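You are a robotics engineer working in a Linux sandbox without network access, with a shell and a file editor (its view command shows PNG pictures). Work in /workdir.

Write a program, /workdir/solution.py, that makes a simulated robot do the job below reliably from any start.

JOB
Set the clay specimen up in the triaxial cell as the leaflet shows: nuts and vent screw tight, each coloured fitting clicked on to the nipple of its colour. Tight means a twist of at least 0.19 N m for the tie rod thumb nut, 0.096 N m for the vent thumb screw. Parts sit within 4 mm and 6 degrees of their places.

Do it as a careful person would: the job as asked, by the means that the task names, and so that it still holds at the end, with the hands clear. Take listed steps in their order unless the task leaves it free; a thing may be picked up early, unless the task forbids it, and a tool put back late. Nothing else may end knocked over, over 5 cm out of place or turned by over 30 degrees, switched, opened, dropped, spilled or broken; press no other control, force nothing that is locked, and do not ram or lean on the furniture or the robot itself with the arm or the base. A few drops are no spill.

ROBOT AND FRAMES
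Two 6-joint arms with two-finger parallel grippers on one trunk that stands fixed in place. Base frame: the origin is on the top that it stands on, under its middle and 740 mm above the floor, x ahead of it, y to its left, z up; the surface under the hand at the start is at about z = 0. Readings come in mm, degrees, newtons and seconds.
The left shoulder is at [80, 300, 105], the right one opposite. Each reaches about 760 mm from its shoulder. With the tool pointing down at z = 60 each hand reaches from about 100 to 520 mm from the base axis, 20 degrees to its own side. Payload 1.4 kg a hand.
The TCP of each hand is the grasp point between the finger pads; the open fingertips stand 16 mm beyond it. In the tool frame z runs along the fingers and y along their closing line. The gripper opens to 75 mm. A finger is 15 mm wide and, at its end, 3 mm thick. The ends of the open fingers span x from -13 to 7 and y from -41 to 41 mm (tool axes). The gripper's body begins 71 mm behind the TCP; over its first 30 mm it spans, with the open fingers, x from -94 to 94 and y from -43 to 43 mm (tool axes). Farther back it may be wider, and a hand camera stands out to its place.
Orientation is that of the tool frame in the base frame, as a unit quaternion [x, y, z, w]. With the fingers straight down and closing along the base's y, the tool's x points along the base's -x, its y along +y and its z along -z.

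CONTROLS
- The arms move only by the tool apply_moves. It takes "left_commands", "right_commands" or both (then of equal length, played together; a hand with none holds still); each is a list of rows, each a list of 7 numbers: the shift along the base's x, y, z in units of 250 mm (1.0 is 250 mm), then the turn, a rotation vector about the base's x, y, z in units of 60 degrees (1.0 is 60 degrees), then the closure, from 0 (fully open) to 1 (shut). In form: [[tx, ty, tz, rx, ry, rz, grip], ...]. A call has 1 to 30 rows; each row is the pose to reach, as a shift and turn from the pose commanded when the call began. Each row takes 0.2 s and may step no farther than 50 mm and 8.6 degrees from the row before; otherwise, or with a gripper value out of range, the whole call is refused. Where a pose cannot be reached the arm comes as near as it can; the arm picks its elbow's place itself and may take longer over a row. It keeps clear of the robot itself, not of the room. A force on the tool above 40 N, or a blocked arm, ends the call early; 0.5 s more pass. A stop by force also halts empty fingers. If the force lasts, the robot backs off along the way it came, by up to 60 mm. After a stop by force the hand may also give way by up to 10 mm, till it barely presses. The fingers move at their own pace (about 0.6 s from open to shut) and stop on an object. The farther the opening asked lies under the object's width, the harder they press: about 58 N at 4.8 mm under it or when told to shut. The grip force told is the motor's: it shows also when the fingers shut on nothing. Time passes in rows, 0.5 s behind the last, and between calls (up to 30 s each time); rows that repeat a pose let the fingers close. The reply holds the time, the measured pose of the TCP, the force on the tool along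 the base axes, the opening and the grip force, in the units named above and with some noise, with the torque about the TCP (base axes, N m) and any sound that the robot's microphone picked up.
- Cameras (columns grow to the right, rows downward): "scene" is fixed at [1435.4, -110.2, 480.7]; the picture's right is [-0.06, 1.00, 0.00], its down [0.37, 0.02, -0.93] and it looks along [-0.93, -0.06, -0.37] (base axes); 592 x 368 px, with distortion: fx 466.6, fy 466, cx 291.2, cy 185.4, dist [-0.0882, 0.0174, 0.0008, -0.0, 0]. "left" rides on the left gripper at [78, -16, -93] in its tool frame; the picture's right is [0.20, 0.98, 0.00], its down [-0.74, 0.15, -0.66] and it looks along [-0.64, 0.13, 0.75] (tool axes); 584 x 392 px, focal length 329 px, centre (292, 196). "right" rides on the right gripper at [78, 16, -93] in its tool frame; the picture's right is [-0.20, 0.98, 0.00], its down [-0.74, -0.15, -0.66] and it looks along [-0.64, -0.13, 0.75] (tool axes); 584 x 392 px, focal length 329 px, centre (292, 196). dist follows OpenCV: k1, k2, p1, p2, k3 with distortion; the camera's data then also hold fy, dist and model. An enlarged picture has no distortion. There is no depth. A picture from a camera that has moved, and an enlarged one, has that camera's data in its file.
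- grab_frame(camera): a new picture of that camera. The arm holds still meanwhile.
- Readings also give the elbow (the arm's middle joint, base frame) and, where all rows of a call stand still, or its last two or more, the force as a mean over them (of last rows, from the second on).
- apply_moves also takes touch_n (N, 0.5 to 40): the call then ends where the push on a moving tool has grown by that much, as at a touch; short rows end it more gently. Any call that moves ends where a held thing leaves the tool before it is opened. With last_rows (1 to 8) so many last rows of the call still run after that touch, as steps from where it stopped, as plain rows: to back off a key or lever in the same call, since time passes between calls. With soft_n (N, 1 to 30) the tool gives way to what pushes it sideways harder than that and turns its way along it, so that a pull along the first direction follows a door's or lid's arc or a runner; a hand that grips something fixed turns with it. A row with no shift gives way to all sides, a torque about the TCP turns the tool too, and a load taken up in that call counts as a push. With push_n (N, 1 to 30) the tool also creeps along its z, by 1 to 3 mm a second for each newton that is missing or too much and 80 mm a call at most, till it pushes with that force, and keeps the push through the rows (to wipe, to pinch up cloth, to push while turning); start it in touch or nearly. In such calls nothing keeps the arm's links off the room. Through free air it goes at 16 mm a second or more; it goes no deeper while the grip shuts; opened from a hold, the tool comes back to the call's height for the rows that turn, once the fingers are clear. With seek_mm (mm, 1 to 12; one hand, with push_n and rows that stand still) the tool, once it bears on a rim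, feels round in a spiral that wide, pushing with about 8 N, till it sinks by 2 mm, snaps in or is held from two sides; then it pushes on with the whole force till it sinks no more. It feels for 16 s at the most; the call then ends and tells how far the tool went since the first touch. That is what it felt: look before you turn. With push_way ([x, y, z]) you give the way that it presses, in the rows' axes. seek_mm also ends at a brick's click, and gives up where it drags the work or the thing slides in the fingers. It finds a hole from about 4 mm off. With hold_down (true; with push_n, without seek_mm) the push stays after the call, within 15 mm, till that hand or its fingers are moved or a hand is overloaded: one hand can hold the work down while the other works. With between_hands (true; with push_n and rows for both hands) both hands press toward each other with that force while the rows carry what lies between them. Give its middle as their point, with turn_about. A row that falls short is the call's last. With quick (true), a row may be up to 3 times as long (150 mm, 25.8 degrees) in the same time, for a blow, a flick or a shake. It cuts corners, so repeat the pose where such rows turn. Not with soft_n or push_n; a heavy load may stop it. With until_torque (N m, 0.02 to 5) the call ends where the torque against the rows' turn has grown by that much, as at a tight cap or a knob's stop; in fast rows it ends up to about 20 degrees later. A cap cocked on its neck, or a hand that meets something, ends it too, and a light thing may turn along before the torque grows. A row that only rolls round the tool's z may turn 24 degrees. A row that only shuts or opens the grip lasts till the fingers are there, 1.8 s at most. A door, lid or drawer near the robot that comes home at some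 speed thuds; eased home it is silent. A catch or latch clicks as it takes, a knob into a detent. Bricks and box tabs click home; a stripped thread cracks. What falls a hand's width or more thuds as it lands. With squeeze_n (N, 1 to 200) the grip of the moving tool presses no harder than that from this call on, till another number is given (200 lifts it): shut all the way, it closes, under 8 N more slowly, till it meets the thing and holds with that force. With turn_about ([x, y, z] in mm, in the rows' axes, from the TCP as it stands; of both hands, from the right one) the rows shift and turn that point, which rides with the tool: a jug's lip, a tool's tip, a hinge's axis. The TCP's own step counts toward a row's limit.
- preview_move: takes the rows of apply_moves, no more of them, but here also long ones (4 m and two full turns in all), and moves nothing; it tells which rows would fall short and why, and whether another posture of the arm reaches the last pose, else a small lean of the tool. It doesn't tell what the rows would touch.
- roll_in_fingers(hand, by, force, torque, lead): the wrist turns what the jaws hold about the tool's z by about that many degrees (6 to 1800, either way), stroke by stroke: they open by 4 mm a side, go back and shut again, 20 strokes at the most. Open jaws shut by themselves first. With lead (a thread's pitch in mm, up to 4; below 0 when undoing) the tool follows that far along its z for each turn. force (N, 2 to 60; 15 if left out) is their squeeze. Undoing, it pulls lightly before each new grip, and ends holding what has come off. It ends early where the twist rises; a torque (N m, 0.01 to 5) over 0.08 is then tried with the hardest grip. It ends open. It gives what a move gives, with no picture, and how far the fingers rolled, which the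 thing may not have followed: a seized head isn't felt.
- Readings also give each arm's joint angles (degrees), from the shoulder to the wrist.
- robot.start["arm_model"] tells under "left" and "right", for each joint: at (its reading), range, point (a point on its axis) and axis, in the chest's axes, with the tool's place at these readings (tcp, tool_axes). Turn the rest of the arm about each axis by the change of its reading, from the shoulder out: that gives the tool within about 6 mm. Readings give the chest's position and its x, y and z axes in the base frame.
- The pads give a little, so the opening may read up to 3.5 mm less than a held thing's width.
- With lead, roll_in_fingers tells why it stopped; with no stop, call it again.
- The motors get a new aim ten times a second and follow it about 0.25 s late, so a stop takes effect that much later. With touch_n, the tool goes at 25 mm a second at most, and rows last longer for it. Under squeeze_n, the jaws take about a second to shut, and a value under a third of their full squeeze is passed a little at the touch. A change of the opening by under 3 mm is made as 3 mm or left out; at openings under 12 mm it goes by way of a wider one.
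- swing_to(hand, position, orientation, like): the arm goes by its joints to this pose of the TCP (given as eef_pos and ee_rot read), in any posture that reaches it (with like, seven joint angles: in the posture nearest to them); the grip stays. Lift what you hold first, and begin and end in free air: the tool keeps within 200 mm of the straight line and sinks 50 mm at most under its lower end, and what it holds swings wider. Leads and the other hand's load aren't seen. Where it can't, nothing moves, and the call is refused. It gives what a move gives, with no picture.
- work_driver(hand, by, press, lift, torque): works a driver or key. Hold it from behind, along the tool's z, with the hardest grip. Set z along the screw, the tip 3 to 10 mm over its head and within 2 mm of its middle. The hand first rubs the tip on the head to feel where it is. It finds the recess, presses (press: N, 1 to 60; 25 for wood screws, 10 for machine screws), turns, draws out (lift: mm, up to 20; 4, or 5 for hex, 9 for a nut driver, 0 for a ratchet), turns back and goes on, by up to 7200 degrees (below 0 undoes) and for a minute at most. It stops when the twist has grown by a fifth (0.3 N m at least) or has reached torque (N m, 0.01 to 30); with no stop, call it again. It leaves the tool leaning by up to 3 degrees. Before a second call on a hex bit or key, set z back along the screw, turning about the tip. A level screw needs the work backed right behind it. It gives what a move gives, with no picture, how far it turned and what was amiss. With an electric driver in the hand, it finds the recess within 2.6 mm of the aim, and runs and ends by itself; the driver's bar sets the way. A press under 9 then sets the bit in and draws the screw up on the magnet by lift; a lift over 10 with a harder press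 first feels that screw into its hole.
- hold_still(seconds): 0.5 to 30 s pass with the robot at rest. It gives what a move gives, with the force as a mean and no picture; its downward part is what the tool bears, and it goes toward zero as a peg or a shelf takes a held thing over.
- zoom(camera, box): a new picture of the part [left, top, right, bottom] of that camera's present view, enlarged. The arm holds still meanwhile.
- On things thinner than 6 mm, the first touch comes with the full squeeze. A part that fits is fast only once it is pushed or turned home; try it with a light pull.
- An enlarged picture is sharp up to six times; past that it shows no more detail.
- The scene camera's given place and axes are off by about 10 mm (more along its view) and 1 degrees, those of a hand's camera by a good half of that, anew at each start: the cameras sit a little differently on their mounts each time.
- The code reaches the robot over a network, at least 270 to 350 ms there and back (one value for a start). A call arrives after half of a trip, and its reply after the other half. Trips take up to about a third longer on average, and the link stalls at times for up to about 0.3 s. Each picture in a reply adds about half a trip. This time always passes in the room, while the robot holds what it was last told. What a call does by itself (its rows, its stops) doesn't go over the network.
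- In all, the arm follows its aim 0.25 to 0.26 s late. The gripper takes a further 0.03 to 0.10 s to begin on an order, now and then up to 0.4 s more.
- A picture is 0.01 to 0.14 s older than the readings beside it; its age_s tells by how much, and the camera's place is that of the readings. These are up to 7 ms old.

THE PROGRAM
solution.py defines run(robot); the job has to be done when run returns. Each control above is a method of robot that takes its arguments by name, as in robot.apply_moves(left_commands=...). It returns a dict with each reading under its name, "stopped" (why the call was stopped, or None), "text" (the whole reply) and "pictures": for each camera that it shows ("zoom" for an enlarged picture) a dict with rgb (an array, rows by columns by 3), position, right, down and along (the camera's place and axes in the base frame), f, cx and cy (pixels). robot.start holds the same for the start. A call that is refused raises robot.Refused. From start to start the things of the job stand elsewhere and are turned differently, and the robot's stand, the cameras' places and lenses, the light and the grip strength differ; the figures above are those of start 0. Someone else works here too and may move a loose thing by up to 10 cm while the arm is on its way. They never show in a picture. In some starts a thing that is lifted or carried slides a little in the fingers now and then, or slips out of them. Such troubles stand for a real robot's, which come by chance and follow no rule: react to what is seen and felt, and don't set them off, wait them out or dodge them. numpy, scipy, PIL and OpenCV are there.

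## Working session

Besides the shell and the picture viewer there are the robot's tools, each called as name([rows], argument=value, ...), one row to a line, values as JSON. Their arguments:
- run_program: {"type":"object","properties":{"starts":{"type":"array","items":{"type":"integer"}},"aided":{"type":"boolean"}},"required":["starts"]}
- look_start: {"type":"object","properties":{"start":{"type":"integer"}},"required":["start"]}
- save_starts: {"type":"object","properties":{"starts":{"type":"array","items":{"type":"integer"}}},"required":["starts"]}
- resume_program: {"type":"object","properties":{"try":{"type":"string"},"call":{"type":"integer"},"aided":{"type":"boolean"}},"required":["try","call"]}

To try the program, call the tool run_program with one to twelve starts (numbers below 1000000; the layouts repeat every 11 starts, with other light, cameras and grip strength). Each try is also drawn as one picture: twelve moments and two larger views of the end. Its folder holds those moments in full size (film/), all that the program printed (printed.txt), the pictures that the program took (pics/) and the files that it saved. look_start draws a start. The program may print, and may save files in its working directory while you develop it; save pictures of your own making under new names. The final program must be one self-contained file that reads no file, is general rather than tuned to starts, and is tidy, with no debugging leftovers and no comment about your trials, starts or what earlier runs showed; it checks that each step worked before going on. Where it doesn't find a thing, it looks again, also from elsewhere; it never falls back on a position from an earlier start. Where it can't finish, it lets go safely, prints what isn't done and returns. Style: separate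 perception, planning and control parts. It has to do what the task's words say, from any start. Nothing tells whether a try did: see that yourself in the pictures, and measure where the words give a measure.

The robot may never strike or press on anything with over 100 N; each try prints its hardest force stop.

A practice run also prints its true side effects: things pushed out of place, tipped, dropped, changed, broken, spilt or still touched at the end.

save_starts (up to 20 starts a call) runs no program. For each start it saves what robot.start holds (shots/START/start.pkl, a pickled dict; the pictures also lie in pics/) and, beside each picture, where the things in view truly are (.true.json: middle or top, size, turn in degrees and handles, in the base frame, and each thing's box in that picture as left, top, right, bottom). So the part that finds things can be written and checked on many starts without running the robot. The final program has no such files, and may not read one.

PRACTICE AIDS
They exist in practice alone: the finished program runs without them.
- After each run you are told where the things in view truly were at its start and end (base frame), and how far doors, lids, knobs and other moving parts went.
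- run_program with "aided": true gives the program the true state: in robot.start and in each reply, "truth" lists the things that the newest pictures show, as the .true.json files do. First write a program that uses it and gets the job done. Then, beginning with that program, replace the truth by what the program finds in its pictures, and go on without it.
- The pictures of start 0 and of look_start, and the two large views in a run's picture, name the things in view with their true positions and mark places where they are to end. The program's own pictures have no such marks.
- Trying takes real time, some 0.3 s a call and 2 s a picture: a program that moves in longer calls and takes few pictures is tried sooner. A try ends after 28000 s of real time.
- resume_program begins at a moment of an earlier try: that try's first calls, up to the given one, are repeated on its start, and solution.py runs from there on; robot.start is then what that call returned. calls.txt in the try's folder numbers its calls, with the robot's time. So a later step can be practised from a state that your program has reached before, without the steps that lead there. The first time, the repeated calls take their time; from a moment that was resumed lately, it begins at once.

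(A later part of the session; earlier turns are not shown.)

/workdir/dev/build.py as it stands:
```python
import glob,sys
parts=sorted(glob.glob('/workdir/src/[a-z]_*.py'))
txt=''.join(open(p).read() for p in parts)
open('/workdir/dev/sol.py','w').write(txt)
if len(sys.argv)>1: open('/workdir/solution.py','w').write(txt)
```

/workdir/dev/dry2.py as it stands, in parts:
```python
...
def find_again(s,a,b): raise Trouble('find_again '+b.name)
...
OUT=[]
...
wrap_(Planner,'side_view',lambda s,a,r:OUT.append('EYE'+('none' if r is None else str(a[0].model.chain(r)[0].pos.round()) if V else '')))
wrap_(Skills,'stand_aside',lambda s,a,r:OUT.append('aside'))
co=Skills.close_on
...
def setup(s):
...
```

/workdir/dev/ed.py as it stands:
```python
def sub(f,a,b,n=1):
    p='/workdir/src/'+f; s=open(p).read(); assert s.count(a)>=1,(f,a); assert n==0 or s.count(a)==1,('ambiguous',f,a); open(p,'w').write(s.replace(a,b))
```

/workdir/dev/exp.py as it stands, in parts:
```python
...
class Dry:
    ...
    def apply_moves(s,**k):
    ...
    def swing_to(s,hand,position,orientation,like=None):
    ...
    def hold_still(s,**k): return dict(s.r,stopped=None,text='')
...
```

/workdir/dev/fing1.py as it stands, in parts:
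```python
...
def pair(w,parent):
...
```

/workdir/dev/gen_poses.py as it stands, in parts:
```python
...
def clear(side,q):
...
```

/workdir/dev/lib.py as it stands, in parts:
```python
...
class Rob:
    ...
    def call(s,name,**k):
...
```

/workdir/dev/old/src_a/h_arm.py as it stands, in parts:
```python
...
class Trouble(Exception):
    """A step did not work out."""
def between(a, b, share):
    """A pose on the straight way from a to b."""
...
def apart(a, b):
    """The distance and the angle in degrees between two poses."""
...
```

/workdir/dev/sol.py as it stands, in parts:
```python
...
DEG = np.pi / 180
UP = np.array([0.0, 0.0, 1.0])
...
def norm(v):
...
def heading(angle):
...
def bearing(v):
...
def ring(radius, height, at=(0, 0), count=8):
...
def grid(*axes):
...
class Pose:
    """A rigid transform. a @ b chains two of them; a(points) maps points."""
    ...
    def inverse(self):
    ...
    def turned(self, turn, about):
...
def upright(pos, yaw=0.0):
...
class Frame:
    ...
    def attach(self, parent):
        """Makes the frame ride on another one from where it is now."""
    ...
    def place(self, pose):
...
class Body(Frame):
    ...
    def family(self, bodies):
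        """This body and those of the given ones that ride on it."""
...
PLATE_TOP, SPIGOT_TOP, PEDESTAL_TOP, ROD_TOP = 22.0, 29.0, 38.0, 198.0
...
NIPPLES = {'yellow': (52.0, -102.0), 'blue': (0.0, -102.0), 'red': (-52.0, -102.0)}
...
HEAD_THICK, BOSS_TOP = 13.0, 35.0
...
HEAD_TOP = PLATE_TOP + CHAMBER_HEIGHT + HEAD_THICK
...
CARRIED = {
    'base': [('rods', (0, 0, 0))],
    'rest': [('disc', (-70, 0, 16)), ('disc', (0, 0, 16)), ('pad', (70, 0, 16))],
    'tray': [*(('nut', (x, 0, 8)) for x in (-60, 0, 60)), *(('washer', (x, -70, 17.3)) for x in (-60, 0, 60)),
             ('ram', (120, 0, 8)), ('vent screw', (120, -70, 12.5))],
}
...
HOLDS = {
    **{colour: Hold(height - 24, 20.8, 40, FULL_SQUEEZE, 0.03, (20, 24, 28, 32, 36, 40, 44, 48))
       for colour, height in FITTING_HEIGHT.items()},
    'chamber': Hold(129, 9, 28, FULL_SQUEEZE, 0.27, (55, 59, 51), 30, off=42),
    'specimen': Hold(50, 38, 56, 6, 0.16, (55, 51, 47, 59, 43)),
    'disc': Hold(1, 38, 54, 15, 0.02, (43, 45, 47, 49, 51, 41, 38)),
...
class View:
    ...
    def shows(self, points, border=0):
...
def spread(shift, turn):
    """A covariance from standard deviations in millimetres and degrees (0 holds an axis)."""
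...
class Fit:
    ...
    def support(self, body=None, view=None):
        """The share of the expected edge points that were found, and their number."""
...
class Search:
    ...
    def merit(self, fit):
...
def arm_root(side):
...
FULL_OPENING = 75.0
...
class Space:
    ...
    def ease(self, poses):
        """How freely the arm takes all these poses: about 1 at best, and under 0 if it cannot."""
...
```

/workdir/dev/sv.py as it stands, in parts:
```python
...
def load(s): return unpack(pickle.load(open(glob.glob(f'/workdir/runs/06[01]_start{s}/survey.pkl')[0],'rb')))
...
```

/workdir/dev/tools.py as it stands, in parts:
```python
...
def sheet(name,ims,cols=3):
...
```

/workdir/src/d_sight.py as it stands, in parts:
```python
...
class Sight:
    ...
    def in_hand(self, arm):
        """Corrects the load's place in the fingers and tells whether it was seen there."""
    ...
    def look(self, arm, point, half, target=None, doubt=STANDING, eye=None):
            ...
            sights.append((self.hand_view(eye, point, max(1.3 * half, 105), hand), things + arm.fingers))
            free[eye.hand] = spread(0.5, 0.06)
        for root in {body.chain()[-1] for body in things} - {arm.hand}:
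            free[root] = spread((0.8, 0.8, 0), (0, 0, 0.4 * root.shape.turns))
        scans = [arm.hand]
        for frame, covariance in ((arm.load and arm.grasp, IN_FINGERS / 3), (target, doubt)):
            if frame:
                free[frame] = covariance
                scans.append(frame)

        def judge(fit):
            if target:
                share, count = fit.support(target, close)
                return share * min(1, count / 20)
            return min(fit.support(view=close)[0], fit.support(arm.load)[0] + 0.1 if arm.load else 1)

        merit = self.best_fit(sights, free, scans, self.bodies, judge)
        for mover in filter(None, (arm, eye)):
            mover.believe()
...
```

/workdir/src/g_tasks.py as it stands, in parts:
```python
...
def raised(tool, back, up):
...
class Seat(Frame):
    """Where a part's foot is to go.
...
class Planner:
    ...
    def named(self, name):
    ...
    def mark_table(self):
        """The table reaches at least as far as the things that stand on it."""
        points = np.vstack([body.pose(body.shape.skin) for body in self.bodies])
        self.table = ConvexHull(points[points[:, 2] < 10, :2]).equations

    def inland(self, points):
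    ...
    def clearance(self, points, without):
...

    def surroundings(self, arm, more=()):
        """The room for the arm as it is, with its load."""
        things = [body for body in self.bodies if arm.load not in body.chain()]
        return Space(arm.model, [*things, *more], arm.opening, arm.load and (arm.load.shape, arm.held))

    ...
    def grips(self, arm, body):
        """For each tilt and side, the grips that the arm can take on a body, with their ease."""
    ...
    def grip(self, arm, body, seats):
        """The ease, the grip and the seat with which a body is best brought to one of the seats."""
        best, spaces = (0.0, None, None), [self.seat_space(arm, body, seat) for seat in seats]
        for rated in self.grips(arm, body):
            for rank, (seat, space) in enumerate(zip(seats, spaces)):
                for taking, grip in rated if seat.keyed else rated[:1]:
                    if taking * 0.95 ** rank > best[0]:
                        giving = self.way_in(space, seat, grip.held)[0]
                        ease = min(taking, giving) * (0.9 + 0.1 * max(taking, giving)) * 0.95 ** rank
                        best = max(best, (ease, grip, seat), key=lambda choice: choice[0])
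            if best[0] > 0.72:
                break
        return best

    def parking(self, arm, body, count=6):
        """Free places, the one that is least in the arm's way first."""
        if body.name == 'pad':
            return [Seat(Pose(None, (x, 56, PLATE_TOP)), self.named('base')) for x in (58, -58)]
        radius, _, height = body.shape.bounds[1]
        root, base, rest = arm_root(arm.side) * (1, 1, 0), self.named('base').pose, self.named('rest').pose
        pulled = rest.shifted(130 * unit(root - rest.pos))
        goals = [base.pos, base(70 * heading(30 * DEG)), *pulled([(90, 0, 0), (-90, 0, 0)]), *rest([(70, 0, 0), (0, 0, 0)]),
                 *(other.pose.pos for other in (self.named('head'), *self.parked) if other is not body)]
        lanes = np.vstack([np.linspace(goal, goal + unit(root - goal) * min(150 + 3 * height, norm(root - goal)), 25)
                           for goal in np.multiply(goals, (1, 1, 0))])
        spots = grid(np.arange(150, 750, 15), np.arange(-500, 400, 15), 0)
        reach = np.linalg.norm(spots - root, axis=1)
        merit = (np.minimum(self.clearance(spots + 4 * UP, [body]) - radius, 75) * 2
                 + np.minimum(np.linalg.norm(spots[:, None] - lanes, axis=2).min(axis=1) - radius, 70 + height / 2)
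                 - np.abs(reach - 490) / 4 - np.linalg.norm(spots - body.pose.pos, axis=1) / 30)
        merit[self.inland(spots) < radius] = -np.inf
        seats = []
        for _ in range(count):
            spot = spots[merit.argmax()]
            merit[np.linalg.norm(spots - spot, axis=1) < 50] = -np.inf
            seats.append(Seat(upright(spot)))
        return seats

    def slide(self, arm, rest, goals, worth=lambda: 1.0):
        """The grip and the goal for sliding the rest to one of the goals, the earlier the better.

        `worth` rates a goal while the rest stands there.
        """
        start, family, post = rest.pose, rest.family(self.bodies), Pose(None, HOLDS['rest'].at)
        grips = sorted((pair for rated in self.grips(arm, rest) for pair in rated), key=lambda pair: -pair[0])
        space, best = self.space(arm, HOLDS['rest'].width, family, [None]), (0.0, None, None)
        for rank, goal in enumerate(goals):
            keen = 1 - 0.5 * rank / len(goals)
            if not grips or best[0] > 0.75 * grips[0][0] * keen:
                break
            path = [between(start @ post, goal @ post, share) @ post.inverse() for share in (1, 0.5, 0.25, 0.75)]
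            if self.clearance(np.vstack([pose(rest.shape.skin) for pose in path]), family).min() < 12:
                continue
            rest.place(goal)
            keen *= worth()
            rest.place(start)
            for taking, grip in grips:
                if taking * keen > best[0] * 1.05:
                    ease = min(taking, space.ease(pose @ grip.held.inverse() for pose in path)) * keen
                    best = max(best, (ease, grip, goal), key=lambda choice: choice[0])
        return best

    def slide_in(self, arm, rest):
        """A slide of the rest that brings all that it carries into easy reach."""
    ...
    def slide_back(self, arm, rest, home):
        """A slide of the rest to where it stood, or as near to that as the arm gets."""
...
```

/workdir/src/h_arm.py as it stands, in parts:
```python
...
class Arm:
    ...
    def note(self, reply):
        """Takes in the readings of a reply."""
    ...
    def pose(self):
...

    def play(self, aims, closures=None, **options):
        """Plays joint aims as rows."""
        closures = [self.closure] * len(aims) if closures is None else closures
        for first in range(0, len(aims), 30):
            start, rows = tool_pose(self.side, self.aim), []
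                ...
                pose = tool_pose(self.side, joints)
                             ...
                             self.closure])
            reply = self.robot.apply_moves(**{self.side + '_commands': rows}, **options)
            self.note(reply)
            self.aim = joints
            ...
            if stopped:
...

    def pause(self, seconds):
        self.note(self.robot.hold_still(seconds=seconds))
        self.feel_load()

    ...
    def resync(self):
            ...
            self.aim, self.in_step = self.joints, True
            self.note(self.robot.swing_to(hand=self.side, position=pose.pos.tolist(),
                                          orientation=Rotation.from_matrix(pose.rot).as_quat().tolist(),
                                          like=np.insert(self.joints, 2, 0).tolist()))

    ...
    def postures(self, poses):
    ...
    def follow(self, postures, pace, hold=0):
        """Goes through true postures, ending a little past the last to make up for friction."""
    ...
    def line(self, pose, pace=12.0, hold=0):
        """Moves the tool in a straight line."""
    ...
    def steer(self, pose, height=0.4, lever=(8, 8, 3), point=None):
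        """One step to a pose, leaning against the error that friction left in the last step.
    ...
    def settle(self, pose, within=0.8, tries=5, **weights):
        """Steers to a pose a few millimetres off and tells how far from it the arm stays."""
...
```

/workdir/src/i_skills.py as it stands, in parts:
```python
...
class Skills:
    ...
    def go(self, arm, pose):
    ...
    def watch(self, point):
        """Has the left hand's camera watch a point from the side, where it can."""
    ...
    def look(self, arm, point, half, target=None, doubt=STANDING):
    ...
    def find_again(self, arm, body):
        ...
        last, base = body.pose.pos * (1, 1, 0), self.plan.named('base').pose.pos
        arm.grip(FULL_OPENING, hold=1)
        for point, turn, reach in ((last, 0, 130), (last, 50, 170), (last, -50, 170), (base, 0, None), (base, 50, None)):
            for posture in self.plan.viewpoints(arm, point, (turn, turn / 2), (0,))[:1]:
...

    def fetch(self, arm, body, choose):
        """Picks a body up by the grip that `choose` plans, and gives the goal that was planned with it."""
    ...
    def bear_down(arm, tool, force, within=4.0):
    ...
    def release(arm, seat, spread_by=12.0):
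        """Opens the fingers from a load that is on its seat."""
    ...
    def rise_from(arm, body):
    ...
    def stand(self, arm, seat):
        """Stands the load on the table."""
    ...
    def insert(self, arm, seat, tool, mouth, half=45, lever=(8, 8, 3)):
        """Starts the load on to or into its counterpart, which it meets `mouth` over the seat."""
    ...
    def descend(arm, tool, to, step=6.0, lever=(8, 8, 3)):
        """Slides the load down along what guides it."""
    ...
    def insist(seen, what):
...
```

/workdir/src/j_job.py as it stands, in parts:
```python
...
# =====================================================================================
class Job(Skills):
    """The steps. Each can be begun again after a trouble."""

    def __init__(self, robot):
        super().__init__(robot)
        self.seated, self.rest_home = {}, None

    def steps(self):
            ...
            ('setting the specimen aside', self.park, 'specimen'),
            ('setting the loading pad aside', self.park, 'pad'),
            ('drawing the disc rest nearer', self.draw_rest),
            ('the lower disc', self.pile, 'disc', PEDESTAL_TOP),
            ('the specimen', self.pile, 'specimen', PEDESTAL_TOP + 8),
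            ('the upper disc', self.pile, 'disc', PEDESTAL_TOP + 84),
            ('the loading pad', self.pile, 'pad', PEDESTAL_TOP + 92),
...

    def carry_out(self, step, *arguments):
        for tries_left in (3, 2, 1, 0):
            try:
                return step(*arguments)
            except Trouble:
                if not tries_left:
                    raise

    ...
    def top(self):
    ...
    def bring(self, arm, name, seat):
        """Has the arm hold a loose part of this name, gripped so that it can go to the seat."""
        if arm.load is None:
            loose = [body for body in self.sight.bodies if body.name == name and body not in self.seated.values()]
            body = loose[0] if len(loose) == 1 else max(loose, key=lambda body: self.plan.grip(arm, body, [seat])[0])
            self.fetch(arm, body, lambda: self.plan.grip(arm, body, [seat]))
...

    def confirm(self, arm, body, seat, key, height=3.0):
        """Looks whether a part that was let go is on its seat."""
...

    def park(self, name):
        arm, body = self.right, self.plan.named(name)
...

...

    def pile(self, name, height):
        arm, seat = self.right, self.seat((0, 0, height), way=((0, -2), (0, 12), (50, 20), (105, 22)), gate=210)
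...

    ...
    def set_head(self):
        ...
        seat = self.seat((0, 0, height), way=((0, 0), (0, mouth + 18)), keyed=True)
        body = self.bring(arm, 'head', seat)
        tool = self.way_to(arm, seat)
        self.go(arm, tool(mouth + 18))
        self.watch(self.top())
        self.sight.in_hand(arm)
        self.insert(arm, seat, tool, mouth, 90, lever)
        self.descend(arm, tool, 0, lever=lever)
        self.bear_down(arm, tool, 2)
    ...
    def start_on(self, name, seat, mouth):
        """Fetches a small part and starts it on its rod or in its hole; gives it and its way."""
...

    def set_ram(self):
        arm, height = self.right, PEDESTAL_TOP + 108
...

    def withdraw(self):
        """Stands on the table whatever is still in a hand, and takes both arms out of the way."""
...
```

```bash
cd /workdir/dev; export OMP_NUM_THREADS=1; python3 - <<'E'
from ed import sub
# planner: stopovers, hook
sub('g_tasks.py','''    def slide(self, arm, rest, goals, worth''','''    def stopovers(self, arm, body, seat):
        """Places on the table in which a keyed body is turned well for its seat, the best first."""
        start, rated = body.pose, []
        for spot in self.parking(arm, body, 3):
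            for yaw in np.arange(-90, 61, 15):
                body.place(upright(spot.pose.pos, seat.pose.yaw + yaw * DEG))
                rated.append((self.grip(arm, body, [seat])[0], Seat(body.pose, keyed=True)))
        body.place(start)
        return [stop for ease, stop in sorted(rated, key=lambda pair: -pair[0]) if ease > 0.3]

    def reach(self, arm, body):
        """The ease of the best grip on a body."""
        return max((rated[0][0] for rated in self.grips(arm, body) if rated), default=0.0)

    def hook(self, arm, rest):
        """The tool's poses that put the held ram behind the rest and swing its near end in, and where that ends."""
        start, pad = rest.pose, self.named('pad')
        swung = [start.turned(turn * DEG * UP, start((-75, 0, 0))) for turn in range(0, 43, 3)]
        for count in range(3, len(swung) - 1):
            rest.place(swung[count])
            if min(self.reach(arm, pad), self.reach(arm, rest)) > 0.45:
                break
        rest.place(start)

        def tool(point, azimuth, lean):
            foot = point + np.sin(lean * DEG) * (6 * UP + 6 * heading(azimuth * DEG)) - UP
            return Seat(upright(foot)).tool(arm.held, azimuth).turned(lean * DEG * heading((azimuth - 90) * DEG), foot)

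        space, behind = self.surroundings(arm, by_load=[None, rest]), start((86, -45, 0))
        ways = grid(bearing(behind - arm_root(arm.side)) / DEG + np.arange(-12, 28, 3), np.arange(0, 37, 3))
        ease, *way = max((space.ease([tool(behind, *way)]) * (1 - way[1] / 100), *way) for way in ways)
        if ease < 0:
            raise Trouble('the disc rest is too far off')
        return [tool(behind, *way)] + [tool(pose((86, -36, 0)), *way) for pose in swung[:count + 2]], swung[count]

    def slide(self, arm, rest, goals, worth''')
sub('g_tasks.py',"def surroundings(self, arm, more=()):","def surroundings(self, arm, more=(), by_load=()):")
sub('g_tasks.py',"arm.load and (arm.load.shape, arm.held))","arm.load and (arm.load.shape, arm.held), (), by_load)")
# sight
sub('d_sight.py','''        def judge(fit):
            if target:
                share, count = fit.support(target, close)
                return share * min(1, count / 20)
            return min(fit.support(view=close)[0],''','''        main = close if close.shows(point) else scene

        def judge(fit):
            if target:
                share, count = fit.support(target, main)
                return share * min(1, count / 20)
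            return min(fit.support(view=main)[0],''')
sub('d_sight.py','''                scans.append(frame)

        main''','''                scans.append(frame)
        main''')
# arm
sub('h_arm.py',"reply = self.robot.apply_moves(**{self.side + '_commands': rows}, **options)\n            self.note(reply)","reply = self.call(self.robot.apply_moves, **{self.side + '_commands': rows}, **options)")
sub('h_arm.py','''    def play(self, aims, closures=None, **options):''','''    def call(self, control, **arguments):
        try:
            reply = control(**arguments)
        except self.robot.Refused as refusal:
            raise Trouble(f'the robot refused a move ({refusal})') from refusal
        self.note(reply)
        return reply

    def play(self, aims, closures=None, **options):''')
sub('h_arm.py',"self.note(self.robot.hold_still(seconds=seconds))","self.call(self.robot.hold_still, seconds=seconds)")
sub('h_arm.py','''            self.note(self.robot.swing_to(hand=self.side, position=pose.pos.tolist(),
                                          orientation=Rotation.from_matrix(pose.rot).as_quat().tolist(),
                                          like=np.insert(self.joints, 2, 0).tolist()))''','''            self.call(self.robot.swing_to, hand=self.side, position=pose.pos.tolist(),
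                      orientation=Rotation.from_matrix(pose.rot).as_quat().tolist(),
                      like=np.insert(self.joints, 2, 0).tolist())''')
# skills
sub('i_skills.py',"""        arm.grip(FULL_OPENING, hold=1)
        for point, turn""","""        if arm.load is None:
            arm.grip(FULL_OPENING, hold=1)
        for point, turn""")
# job
sub('j_job.py',"""            ('setting the loading pad aside', self.park, 'pad'),
            ('drawing the disc rest nearer', self.draw_rest),
            ('the lower disc', self.pile, 'disc', PEDESTAL_TOP),""","""            ('setting the loading pad aside', self.park_pad),
            ('the lower disc', self.pile_disc, PEDESTAL_TOP),""")
sub('j_job.py',"('the upper disc', self.pile, 'disc', PEDESTAL_TOP + 84)","('the upper disc', self.pile_disc, PEDESTAL_TOP + 84)")
sub('j_job.py',"""        for tries_left in (3, 2, 1, 0):
            try:
                return step(*arguments)
            except Trouble:
                if not tries_left:
                    raise""","""        for self.failures in range(TRIES):
            try:
                return step(*arguments)
            except Trouble:
                if self.failures == TRIES - 1:
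                    raise""")
sub('j_job.py','''class Job(Skills):''','''TRIES = 4


class Job(Skills):''')
sub('j_job.py',"self.seated, self.rest_home = {}, None","self.seated, self.rest_home, self.failures = {}, None, 0")
s=open('../src/j_job.py').read()
a=s.index("    def park(self, name):"); b=s.index("    def pile(self")
s=s[:a]+'''    def park(self, name, spots=None):
        """Stands a part where it is not in the way, or on the best of the spots that a function gives."""
        arm, body = self.right, self.plan.named(name)
        spots = spots or (lambda: self.plan.parking(arm, body))
        if arm.load is None:
            seat = self.fetch(arm, body, lambda: self.plan.grip(arm, body, spots()))
        else:
            seat = self.plan.parking(arm, body)[0]
        self.stand(arm, seat)
        self.plan.parked.append(body)

    def park_pad(self):
        """The rest is slid by the post that the pad lies on, so both have to be within reach."""
        arm, rest, pad = self.right, self.plan.named('rest'), self.plan.named('pad')
        if arm.load is not pad:
            if min(self.plan.reach(arm, pad), self.plan.reach(arm, rest)) < 0.15 + 0.1 * self.failures:
                self.swing_rest()
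            if arm.load:
                self.put_ram(self.holder(), 30)
        self.park('pad')

    def holder(self):
        return Seat(Pose(None, dict(CARRIED['tray'])['ram']), self.plan.named('tray'), way=((0, 0), (0, 50)))

    def swing_rest(self):
        """Hooks the ram behind the rest, where the fingers do not reach, and swings its near end in."""
        arm, rest = self.right, self.plan.named('rest')
        self.bring(arm, 'ram', self.holder())
        self.go(arm, raised(self.plan.hook(arm, rest)[0][0], 25, 40))
        self.sight.in_hand(arm)
        self.insist(self.look(arm, rest.pose((70, -10, 15)), 70, rest, spread((1, 1, 0), (0, 0, 1))), 'the disc rest')
        path, goal = self.plan.hook(arm, rest)
        arm.line(raised(path[0], 0, 16), 6)
        for up in (16, 16, 14, 12, 10, 8, 6, 4, 2, 0):
            arm.steer(raised(path[0], 0, up))
        arm.follow(arm.postures(path), 4)
        arm.line(raised(arm.pose, -8, 40), 10)
        rest.place(goal)
        self.relocate(rest)

    def relocate(self, rest):
        if not self.look(self.right, rest.pose((35, 0, 15)), 90, rest, spread((4, 4, 0), (0, 0, 4))):
            self.find_again(self.right, rest)

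    def slide_rest(self, choose):
        arm, rest, post = self.right, self.plan.named('rest'), Pose(None, HOLDS['rest'].at)
        goal = self.fetch(arm, rest, choose)
        path = [between(rest.pose @ post, goal @ post, share) @ (arm.held @ post).inverse()
                for share in np.linspace(0, 1, 16)[1:]]
        try:
            arm.follow(arm.postures(path), 6, hold=1)
            arm.settle(path[-1], 2.0, 3)
        finally:
            if arm.load:
                self.release(arm, Seat(goal), 18)
        arm.line(raised(arm.pose, 12, 36), 10)
        self.relocate(rest)

    def return_rest(self):
        rest = self.plan.named('rest')
        if np.any(np.greater(apart(rest.pose, self.rest_home), (25, 14))):
            self.slide_rest(lambda: self.plan.slide_back(self.right, rest, self.rest_home))
        if np.any(np.greater(apart(rest.pose, self.rest_home), (43, 24))):
            raise Trouble('the disc rest is not back in its place')

    def pile_disc(self, height):
        arm, rest = self.right, self.plan.named('rest')
        hardest = min((self.plan.reach(arm, disc) for disc in rest.family(self.sight.bodies)[1:]), default=1)
        if arm.load is None and hardest < 0.3 + 0.2 * self.failures:
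            self.slide_rest(lambda: self.plan.slide_in(arm, rest))
        self.pile('disc', height)

'''+s[b:]
s=s.replace("""        body = self.bring(arm, 'head', seat)
""","""        if arm.load is None and self.plan.grip(arm, self.plan.named('head'), [seat])[0] < 0.2:
            self.park('head', lambda: self.plan.stopovers(arm, self.plan.named('head'), seat))
        body = self.bring(arm, 'head', seat)
""")
s=s.replace("""        self.watch(self.top())
        self.sight.in_hand(arm)
        self.insert(arm, seat, tool, mouth)
        return body, tool""","""        if seat.parent.name == 'base':
            self.watch(self.top())
        self.sight.in_hand(arm)
        self.insert(arm, seat, tool, mouth)
        return body, tool""")
a=s.index("    def set_ram(self):"); b=s.index("    def withdraw(self")
s=s[:a]+'''    def put_ram(self, seat, mouth):
        arm = self.right
        body, tool = self.start_on('ram', seat, mouth)
        self.descend(arm, tool, 0)
        self.bear_down(arm, tool, 1.5)
        self.rise_from(arm, self.release(arm, seat, 15))
        body.place(seat.pose)
        return body

    def set_ram(self):
        height = PEDESTAL_TOP + 108
        mouth = HEAD_TOP - HEAD_THICK + BOSS_TOP - height
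        seat = self.seat((0, 0, height), way=((0, 0), (0, mouth + 18)))
        self.confirm(self.right, self.put_ram(seat, mouth), seat, 'ram')

'''+s[b:]
open('../src/j_job.py','w').write(s)
E
sed -i "s/^wrap_(Skills,'stand_aside'/wrap_(Planner,'hook',lambda s,a,r:OUT.append(f'hook{len(r[0])} tilt{np.arccos(-r[0][0].axis[2])\/DEG:.0f} {r[1].pos[:2].round()},{r[1].yaw\/DEG:.0f}'))\nwrap_(Skills,'stand_aside'/" dry2.py
python3 build.py; (timeout 570 python3 dry2.py -v 21 > /tmp/a.txt & timeout 570 python3 dry2.py -v 12 > /tmp/b.txt; wait); cut -c1-330 /tmp/a.txt; grep -A3 "the head" /tmp/b.txt | sed 's/.*\(.\{200\}\)$/\1/'; tail -2 /tmp/b.txt
```

```text
== layout 10
  the red fitting: 0s 0.94 az-12 t36 ->az-42 
  the blue fitting: 0s 0.99 az-24 t28 ->az-42 
  the yellow fitting: 0s 1.00 az-18 t20 ->az-42 aside 
  setting the chamber aside: 0s 0.98 az6 t55 s1 @[345. 175.] ->az66 
  setting the specimen aside: 1s 0.64 az36 t59 @[480. 100.] ->az36 
  setting the loading pad aside: 5s 0.98 az78 t45 hook16 tilt72 [ 740. -252.],167 hook16 tilt72 [ 740. -252.],167 ->az78 0.64 az6 t52 ->az18 
  the lower disc: 5s 0.28 az24 t51 [ 740. -252.],167->[ 575. -232.],167 0.72 az6 t47 0.75 az6 t43 0.75 az6 t43 ->az354 
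  the specimen: 11s 0.71 az42 t51 ->az354 
  the upper disc: 2s 0.72 az6 t47 ->az354 
  the loading pad: 0s 0.73 az-6 t43 ->az354 
  putting the disc rest back: 2s 0.10 az36 t52 [ 575. -232.],167->[ 736. -202.],144 
  the chamber: 1s 0.28 az66 t59 s1 ->az42 
  the head: 1s 0.35 az-24 t50 0.35 az-24 t50 ->az-20 EYE[387.  99. 242.] 
  washer 1: 3s 0.63 az54 t48 0.63 az60 t34 0.63 az66 t34 0.63 az54 t48 ->az24 
  washer 2: 2s 0.63 az60 t45 0.63 az72 t45 0.63 az60 t45 ->az24 
  washer 3: 1s 0.63 az72 t45 ->az36 
  starting nut 1: 1s 0.80 az60 t42 0.80 az78 t42 0.80 az78 t42 0.80 az60 t42 ->az24 
  running nut 1 down: 1s arc(46, -24, 72) 
  starting nut 2: 1s 0.73 az66 t42 0.73 az78 t42 0.73 az78 t42 ->az24 
  running nut 2 down: 0s arc(46, -12, 60) 
  starting nut 3: 1s 0.80 az66 t42 ->az36 
  running nut 3 down: 1s arc(46, -12, 90) 
  tightening nut 3: 0s arc(46, -6, 72) 
  tightening nut 2: 0s arc(46, -18, 24) 
  tightening nut 1: 1s arc(38, -24, 72) 
  tightening nut 3: 1s arc(46, -6, 72) 
  starting the vent screw: 1s 0.82 az108 t45 ->az30 
  tightening the vent screw: 1s arc(46, 0, 66) 
  the ram: 1s 0.98 az84 t53 ->az30 
  cpu 46 sim 1412 calls 763
.87 az-30 t48 0.92 az-18 t48 0.97 az-12 t48 0.97 az-6 t48 0.77 az0 t45 0.66 az-6 t42 0.57 az0 t42 0.23 az6 t42 NONE NONE 0.24 az-48 t52 @[ 600. -380.] ->az-55 0.57 az0 t42 ->az-15 EYE[397. 116. 242.] 
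  washer 1: 3s 0.63 az54 t34 0.63 az60 t34 0.63 az84 t48 0.63 az54 t34 ->az24 
  washer 2: 3s 0.63 az60 t34 0.62 az108 t34 0.63 az60 t34 ->az24 
  washer 3: 1s 0.63 az60 t30 ->az36 
  the ram: 1s 0.98 az84 t45 ->az30 
  cpu 54 sim 1424 calls 772
```

```bash
cd /workdir/dev; export OMP_NUM_THREADS=1; python3 - <<'E'
from ed import sub
sub('g_tasks.py',"if min(self.reach(arm, pad), self.reach(arm, rest)) > 0.45:","if self.reach(arm, pad) > 0.5 and self.reach(arm, rest) > 0.2:")
sub('g_tasks.py',"""        goals = [base.pos, base(70 * heading(30 * DEG)), *pulled([(90, 0, 0), (-90, 0, 0)]), *rest([(70, 0, 0), (0, 0, 0)]),
                 *(other.pose.pos for other in (self.named('head'), *self.parked) if other is not body)]
""","""        goals = [base.pos, base(70 * heading(30 * DEG))]
        if body.name != 'head':
            goals += [*pulled([(90, 0, 0), (-90, 0, 0)]), *rest([(70, 0, 0), (0, 0, 0)]),
                      *(other.pose.pos for other in (self.named('head'), *self.parked) if other is not body)]
""")
E
python3 build.py; (timeout 570 python3 dry2.py -v 21 12 15 16 17 > /tmp/a.txt & timeout 570 python3 dry2.py -v 11 13 14 18 19 20 > /tmp/b.txt; wait); cat /tmp/a.txt /tmp/b.txt | grep -E "layout|!!!|pad aside|specimen aside|lower disc|rest back|the chamber:|the head|cpu" | sed 's/\(.\{40\}\).*\(.\{130\}\)$/\1..\2/'
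```

```text
== layout 10
  setting the specimen aside: 1s 0.64 az36 t59 @[480. 100.] ->az36 
  setting the loading pad aside: 4s 0.98 az78 t45 hook16 tilt72 [ 740. -252.],167 hook16 tilt72 [ 740. -252.],167 ->az78 0.64 az6 t52 ->az18 
  the lower disc: 5s 0.28 az24 t51 [ 740. -252.],167->[ 575. -232.],167 0.72 az6 t47 0.75 az6 t43 0.75 az6 t43 ->az354 
  putting the disc rest back: 1s 0.10 az36 t52 [ 575. -232.],167->[ 736. -202.],144 
  the chamber: 1s 0.28 az66 t59 s1 ->az42 
  the head: 1s 0.35 az-24 t50 0.35 az-24 t50 ->az-20 EYE[387.  99. 242.] 
  cpu 44 sim 1412 calls 763
== layout 1
  setting the specimen aside: 2s 0.92 az30 t55 @[450. 100.] ->az42 
  setting the loading pad aside: 10s 0.98 az84 t45 hook16 tilt57 [ 715. -208.],-177 hook16 tilt57 [ 715. -208.],-177 ->az84 0.78 az6 t43 ->az-6 
  the lower disc: 4s 0.80 az0 t40 [ 715. -208.],-177->[ 633. -239.],-153 0.73 az6 t49 0.76 az6 t43 0.76 az6 t43 ->az355 
  putting the disc rest back: 2s 0.36 az48 t40 [ 633. -239.],-153->[ 700. -151.],160 
  the chamber: 1s 0.34 az66 t59 s1 ->az42 
  the head: 6s NONE 0.81 az-30 t48 0.86 ..az30 t45 0.78 az42 t45 0.63 az42 t42 0.54 az48 t42 0.32 az-42 t52 @[ 570. -275.] ->az-64 0.88 az24 t48 ->az24 EYE[397. 116. 242.] 
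  cpu 53 sim 1427 calls 772
== layout 4
  setting the specimen aside: 8s 0.78 az66 t55 @[510.  70.] ->az24 
  setting the loading pad aside: 14s 0.98 az84 t45 hook16 tilt48 [ 671. -249.],178 hook16 tilt48 [ 671. -249.],178 ->az84 0.84 az6 t43 ->az0 
  the lower disc: 4s 0.84 az6 t40 [ 671. -249.],178->[ 625. -255.],-170 0.73 az0 t45 0.81 az6 t43 0.81 az6 t43 ->az361 
  putting the disc rest back: 2s 0.60 az36 t40 [ 625. -255.],-170->[ 689. -203.],139 
  the chamber: 1s 0.30 az54 t59 s1 ->az48 
  the head: 2s 0.66 az-36 t45 0.66 az-36 t45 ->az-20 EYE[417.  93. 246.] 
  cpu 57 sim 1429 calls 756
== layout 5
  setting the specimen aside: 2s 0.83 az0 t55 @[540.  40.] ->az24 
  setting the loading pad aside: 12s 1.00 az78 t45 hook16 tilt57 [ 690. -253.],172 hook16 tilt57 [ 690. -253.],172 ->az78 0.74 az6 t43 ->az-18 
  the lower disc: 4s 0.78 az30 t40 [ 690. -253.],172->[ 615. -233.],172 0.68 az6 t45 0.73 az6 t38 0.73 az6 t38 ->az341 
  putting the disc rest back: 1s 0.71 az66 t47 [ 615. -233.],172->[ 713. -209.],133 
  the chamber: 1s 0.29 az42 t55 s-1 ->az-6 
  the head: 1s 0.89 az12 t48 0.89 az12 t48 ->az7 EYE[402.  60. 239.] 
  cpu 50 sim 1388 calls 754
== layout 6
  setting the specimen aside: 1s 0.77 az-6 t55 @[255. 160.] ->az66 
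  setting the loading pad aside: 14s 0.96 az90 t45 hook16 tilt54 [ 689. -217.],173 hook16 tilt54 [ 689. -217.],173 ->az84 0.74 az12 t46 ->az-12 
  the lower disc: 4s 0.78 az36 t40 [ 689. -217.],173->[ 641. -211.],161 0.66 az12 t49 0.72 az6 t38 0.72 az6 t38 ->az338 
  putting the disc rest back: 2s 0.74 az60 t44 [ 641. -211.],161->[ 711. -172.],134 
  the chamber: 1s 0.29 az54 t59 s1 ->az24 
  the head: 1s 0.90 az12 t48 0.90 az12 t48 ->az12 EYE[398.  84. 240.] 
  cpu 50 sim 1400 calls 757
== layout 0
  setting the specimen aside: 1s 0.99 az12 t55 @[240. 160.] ->az66 
  setting the loading pad aside: 11s 0.93 az96 t45 hook16 tilt54 [ 715. -256.],-176 hook16 tilt54 [ 715. -256.],-176 ->az96 0.77 az6 t43 ->az-12 
  the lower disc: 3s 0.85 az-6 t40 [ 715. -256.],-176->[ 632. -248.],-152 0.72 az6 t49 0.74 az6 t43 0.74 az6 t43 ->az347 
  putting the disc rest back: 1s 0.16 az24 t40 [ 632. -248.],-152->[ 703. -195.],161 
  the chamber: 1s 0.32 az54 t59 s-1 ->az0 
  the head: 1s 0.54 az0 t52 0.54 az0 t52 ->az8 EYE[444. 114. 242.] 
  cpu 46 sim 1410 calls 759
== layout 2
  setting the specimen aside: 1s 0.82 az42 t55 @[630. -50.] ->az54 
  setting the loading pad aside: 10s 0.99 az78 t45 hook16 tilt60 [ 710. -257.],160 hook16 tilt60 [ 710. -257.],160 ->az78 0.72 az6 t48 ->az-12 
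  the lower disc: 3s 0.80 az36 t40 [ 710. -257.],160->[ 665. -222.],136 0.63 az0 t49 0.68 az6 t38 0.68 az6 t38 ->az334 
  putting the disc rest back: 1s 0.75 az24 t49 [ 665. -222.],136->[ 738. -219.],121 
  the chamber: 1s 0.26 az48 t59 s-1 ->az-12 
  the head: 1s 0.71 az12 t50 0.71 az12 t50 ->az-1 EYE[403.  93. 244.] 
  cpu 51 sim 1389 calls 753
== layout 3
  setting the specimen aside: 1s 0.84 az54 t55 @[390. 160.] ->az54 
  setting the loading pad aside: 10s 0.99 az84 t45 hook16 tilt60 [ 705. -286.],156 hook16 tilt60 [ 705. -286.],156 ->az84 0.80 az6 t43 ->az-6 
  the lower disc: 3s 0.87 az12 t40 [ 705. -286.],156->[ 653. -278.],144 0.75 az0 t47 0.78 az0 t43 0.78 az0 t43 ->az357 
  putting the disc rest back: 1s 0.74 az24 t49 [ 653. -278.],144->[ 739. -249.],117 
  the chamber: 1s 0.29 az30 t51 s-1 ->az12 
  the head: 1s 0.88 az12 t48 0.88 az12 t48 ->az22 EYE[391.  77. 241.] 
  cpu 41 sim 1408 calls 757
== layout 7
  setting the specimen aside: 0s 0.53 az6 t55 @[615. -35.] ->az48 
  setting the loading pad aside: 8s 0.99 az84 t45 hook16 tilt60 [ 724. -297.],-177 hook16 tilt60 [ 724. -297.],-177 ->az84 0.48 az0 t52 ->az6 
  the lower disc: 0s NONE !!! find_again rest pile_disc>slide_rest>fetch>find_again
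  cpu 11 sim 310 calls 187
== layout 8
  setting the specimen aside: 1s 0.90 az36 t55 @[ 585. -215.] ->az12 
  setting the loading pad aside: 8s 0.98 az78 t45 hook16 tilt63 [ 691. -244.],147 hook16 tilt63 [ 691. -244.],147 ->az78 0.31 az12 t37 ->az-24 
  the lower disc: 0s NONE !!! find_again rest pile_disc>slide_rest>fetch>find_again
  cpu 13 sim 314 calls 187
== layout 9
  setting the specimen aside: 1s 0.91 az36 t55 @[510.  70.] ->az24 
  setting the loading pad aside: 8s 1.00 az78 t45 hook16 tilt66 [ 726. -269.],167 hook16 tilt66 [ 726. -269.],167 ->az78 0.77 az6 t43 ->az-6 
  the lower disc: 4s 0.79 az24 t47 [ 726. -269.],167->[ 606. -249.],167 0.72 az12 t47 0.75 az6 t43 0.75 az6 t43 ->az353 
  putting the disc rest back: 2s 0.50 az36 t49 [ 606. -249.],167->[ 730. -224.],136 
  the chamber: 1s 0.30 az48 t55 s-1 ->az6 
  the head: 1s 0.87 az12 t48 0.87 az12 t48 ->az17 EYE[396.  99. 241.] 
  cpu 43 sim 1375 calls 755
```

```bash
cd /workdir/dev; export OMP_NUM_THREADS=1; python3 - <<'E'
from ed import sub
sub('g_tasks.py',"if self.reach(arm, pad) > 0.5 and self.reach(arm, rest) > 0.2:","if self.reach(arm, pad) > 0.45:")
sub('j_job.py',"""        arm, rest, pad = self.right, self.plan.named('rest'), self.plan.named('pad')
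        if arm.load is not pad:
            if min(self.plan.reach(arm, pad), self.plan.reach(arm, rest)) < 0.15 + 0.1 * self.failures:""","""        arm, pad = self.right, self.plan.named('pad')
        if arm.load is not pad:
            if pad.parent is self.plan.named('rest') and self.plan.reach(arm, pad) < 0.15 + 0.1 * self.failures:""")
sub('j_job.py','''"""The rest is slid by the post that the pad lies on, so both have to be within reach."""''','''"""Frees the post by which the rest is slid."""''')
sub('g_tasks.py','''        """The table reaches at least as far as the things that stand on it."""
        points = np.vstack([body.pose(body.shape.skin) for body in self.bodies])
''','''        """The table reaches at least as far as the arms and the things that stand on it."""
        points = np.vstack([*(body.pose(body.shape.skin) for body in self.bodies),
                            *(arm_root(arm.side) * (1, 1, 0) for arm in self.arms)])
''')
sub('g_tasks.py',"""        merit = (np.minimum(self.clearance(spots + 4 * UP, [body]) - radius, 75) * 2
                 + np.minimum(np.linalg.norm(spots[:, None] - lanes, axis=2).min(axis=1) - radius, 70 + height / 2)
                 - np.abs(reach - 490) / 4 - np.linalg.norm(spots - body.pose.pos, axis=1) / 30)
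        merit[self.inland(spots) < radius] = -np.inf
""","""        merit = (np.minimum(self.clearance(spots + 4 * UP, [body]) - radius, 50) * 2
                 + np.minimum(np.linalg.norm(spots[:, None] - lanes, axis=2).min(axis=1) - radius, 80) * 2
                 - np.abs(reach - 490) / 4 - np.linalg.norm(spots - body.pose.pos, axis=1) / 30)
        merit[self.inland(spots) < radius - 10] = -np.inf
""")
sub('g_tasks.py',"keen = 1 - 0.5","keen = 1 - 0.5")
sub('g_tasks.py',"""                    if taking * 0.95 ** rank > best[0]:""","""                    if taking * 0.9 ** rank > best[0]:""")
sub('g_tasks.py',"max(taking, giving)) * 0.95 ** rank","max(taking, giving)) * 0.9 ** rank")
E
python3 build.py; cat > d2.py <<'E'
from d1 import *
ims=[]
for s in range(11,22):
    J=setup(s); P=J.plan; a=J.right; base=P.named('base')
    hull=np.vstack([b.pose(b.shape.skin) for b in P.bodies]+[arm_root('left'),arm_root('right')]); ex=[(hull,(0,200,0))]
    for c in NIPPLES: b=P.named(c); b.place(base.pose@Pose(None,(*NIPPLES[c],26)))
    for n in ('chamber','specimen'):
        b=P.named(n); S=P.parking(a,b)
        e,g,seat=P.grip(a,b,S); ex+=[(np.array(ring(3+2*(6-k),0,x.pose.pos[:2])),(0,0,255) if n=='specimen' else (255,200,0)) for k,x in enumerate(S)]
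        if seat is None: continue
        b.attach(None); b.place(seat.pose); J.plan.parked.append(b)
    print(s%11,OUT); OUT.clear()
    ims.append(top(J.sight.bodies,ex,str(s%11),.4))
sheet('top',ims,4)
E
timeout 550 python3 d2.py
```

```text
0 ['0.99 az6 t55 s1 @[360. 115.]', '0.99 az12 t55 @[255. 160.]']
1 ['0.98 az6 t55 s1 @[330. 175.]', '0.92 az30 t55 @[450. 100.]']
2 ['0.99 az12 t55 s1 @[390. 100.]', '0.82 az42 t55 @[585. -20.]']
3 ['0.98 az6 t55 s1 @[510.  55.]', '0.84 az54 t55 @[405. 115.]']
4 ['0.99 az12 t55 s1 @[300. 190.]', '0.78 az66 t55 @[435. 100.]']
5 ['0.97 az6 t55 s1 @[405. 115.]', '0.83 az0 t55 @[300. 160.]']
6 ['0.99 az6 t55 s1 @[375.  85.]', '0.78 az-6 t51 @[270. 145.]']
7 ['0.88 az36 t55 s1 @[375. 175.]', '0.57 az6 t55 @[525.  25.]']
8 ['0.99 az12 t55 s1 @[375. 130.]', '0.79 az36 t55 @[645. -65.]']
9 ['0.98 az6 t55 s1 @[375. 145.]', '0.91 az36 t55 @[480.  70.]']
10 ['0.98 az6 t55 s1 @[345. 145.]', '0.64 az36 t59 @[480.  70.]']
```

View /workdir/v/top.png

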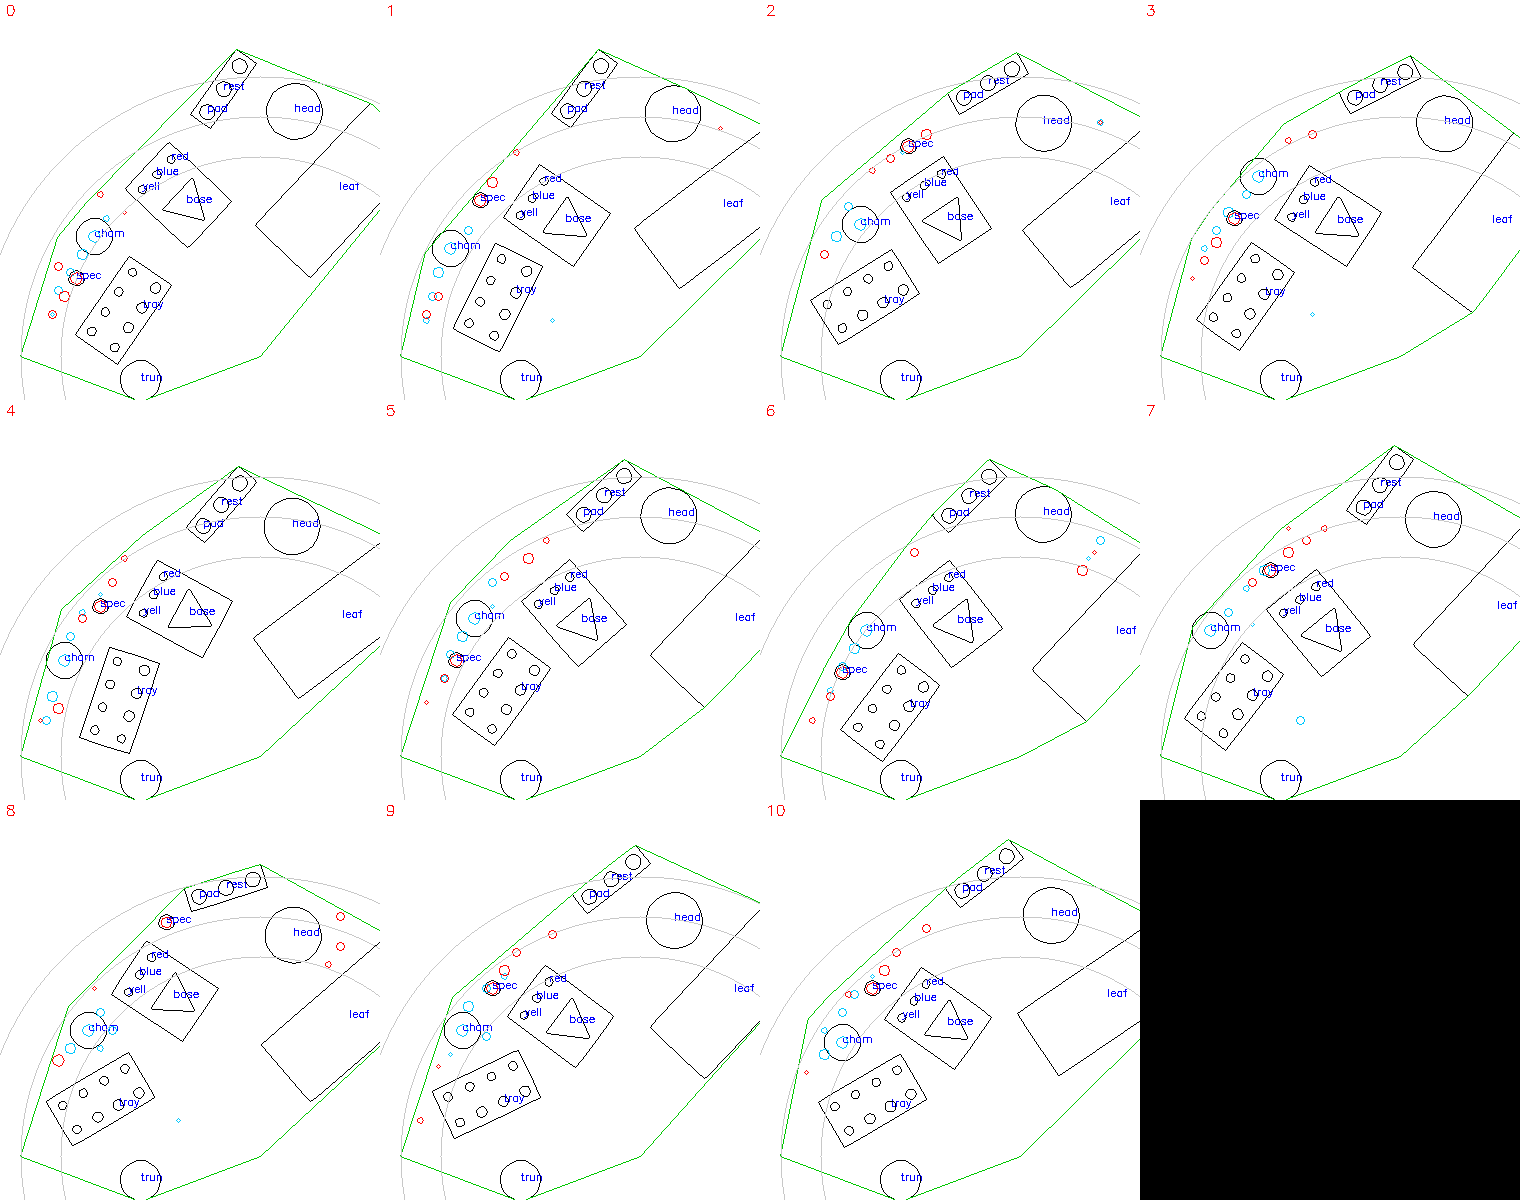

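```bash
cd /workdir/dev; export OMP_NUM_THREADS=1; (timeout 570 python3 dry2.py -v 21 12 15 16 17 > /tmp/a.txt & timeout 570 python3 dry2.py -v 11 13 14 18 19 20 > /tmp/b.txt; wait); cat /tmp/a.txt /tmp/b.txt | grep -E "layout|!!!|pad aside|lower disc|rest back|the specimen:|cpu" | sed 's/\(.\{40\}\).*\(.\{130\}\)$/\1..\2/; s/setting the loading //; s/putting the disc //'
```

```text
== layout 10
  pad aside: 4s 0.98 az78 t45 hook14 tilt72 [ 743. -245.],161 hook14 tilt72 [ 743. -245.],161 ->az78 0.50 az6 t52 ->az18 
  the lower disc: 6s 0.27 az6 t51 [ 743. -245.],161->[ 581. -250.],173 0.70 az18 t49 0.75 az6 t43 0.75 az6 t43 ->az354 
  the specimen: 3s 0.73 az42 t47 ->az354 
  rest back: 1s 0.01 az24 t52 [ 581. -250.],173->[ 736. -202.],144 
  cpu 41 sim 1407 calls 763
== layout 1
  pad aside: 1s 0.79 az18 t48 ->az12 
  the lower disc: 5s 0.59 az36 t49 [ 730. -160.],144->[ 640. -200.],144 0.73 az6 t49 0.76 az12 t43 0.76 az12 t43 ->az355 
  the specimen: 6s 0.72 az48 t51 ->az355 
  rest back: 1s 0.71 az36 t49 [ 640. -200.],144->[ 725. -161.],144 
  cpu 46 sim 1343 calls 728
== layout 4
  pad aside: 1s 0.84 az12 t43 ->az0 
  the lower disc: 2s 0.84 az36 t40 [ 689. -203.],139->[ 664. -213.],127 0.78 az-6 t49 0.81 az6 t43 0.81 az6 t43 ->az361 
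  the specimen: 6s 0.77 az48 t55 ->az361 
  rest back: 1s 0.90 az24 t40 [ 664. -213.],127->[ 689. -203.],139 
  cpu 45 sim 1344 calls 712
== layout 5
  pad aside: 2s 0.78 az18 t46 ->az-6 
  the lower disc: 5s 0.76 az24 t47 [ 713. -209.],133->[ 624. -225.],157 0.68 az6 t47 0.73 az6 t38 0.73 az6 t38 ->az341 
  the specimen: 1s 0.70 az60 t43 ->az341 
  rest back: 1s 0.81 az48 t47 [ 624. -225.],157->[ 713. -209.],133 
  cpu 41 sim 1314 calls 710
== layout 6
  pad aside: 3s 0.74 az30 t46 ->az-12 
  the lower disc: 4s 0.79 az36 t47 [ 711. -172.],134->[ 646. -200.],146 0.66 az6 t47 0.72 az12 t38 0.72 az12 t38 ->az338 
  the specimen: 1s 0.69 az66 t43 ->az338 
  rest back: 1s 0.82 az48 t47 [ 646. -200.],146->[ 711. -172.],134 
  cpu 37 sim 1326 calls 710
== layout 0
  pad aside: 2s 0.80 az12 t46 ->az0 
  the lower disc: 4s 0.81 az30 t47 [ 729. -208.],145->[ 631. -215.],157 0.72 az6 t49 0.74 az6 t43 0.74 az6 t43 ->az347 
  the specimen: 3s 0.72 az60 t47 ->az347 
  rest back: 1s 0.81 az42 t47 [ 631. -215.],157->[ 729. -208.],145 
  cpu 36 sim 1335 calls 715
== layout 2
  pad aside: 2s 0.73 az12 t50 ->az-6 
  the lower disc: 3s 0.69 az12 t49 [ 743. -219.],121->[ 664. -210.],133 0.64 az-6 t49 0.68 az6 t41 0.68 az6 t41 ->az334 
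  the specimen: 2s 0.67 az30 t43 ->az334 
  rest back: 1s 0.73 az30 t49 [ 664. -210.],133->[ 738. -219.],121 
  cpu 37 sim 1312 calls 709
== layout 3
  pad aside: 1s 0.93 az12 t50 ->az18 
  the lower disc: 2s 0.74 az12 t49 [ 739. -249.],117->[ 696. -235.],105 0.76 az6 t49 0.77 az6 t45 0.77 az6 t45 ->az357 
  the specimen: 1s 0.73 az48 t55 ->az357 
  rest back: 1s 0.77 az6 t49 [ 696. -235.],105->[ 739. -249.],117 
  cpu 31 sim 1329 calls 713
== layout 7
  pad aside: 1s 0.77 az6 t52 ->az6 
  the lower disc: 4s 0.47 az6 t49 [ 739. -249.],144->[ 611. -236.],156 0.63 az6 t49 0.70 az6 t38 0.70 az6 t38 ->az339 
  the specimen: 2s 0.64 az48 t43 ->az339 
  rest back: 1s 0.76 az18 t49 [ 611. -236.],156->[ 729. -250.],144 
  cpu 33 sim 1311 calls 710
== layout 8
  pad aside: 1s 0.63 az12 t52 ->az24 
  the lower disc: 3s 0.34 az18 t51 [ 731. -214.],108->[ 702. -217.],96 0.76 az0 t49 0.77 az6 t49 0.77 az6 t49 ->az357 
  the specimen: 3s 0.74 az42 t55 ->az357 
  rest back: 1s 0.62 az12 t49 [ 702. -217.],96->[ 716. -216.],108 
  cpu 32 sim 1338 calls 722
== layout 9
  pad aside: 1s 0.19 az12 t52 ->az18 
  the lower disc: 5s 0.19 az12 t52 [ 753. -227.],128->[ 622. -225.],152 0.72 az6 t49 0.75 az6 t43 0.75 az6 t43 ->az353 
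  the specimen: 1s 0.73 az42 t47 ->az353 
  rest back: 2s 0.50 az36 t49 [ 622. -225.],152->[ 728. -230.],128 
  cpu 35 sim 1302 calls 711
```

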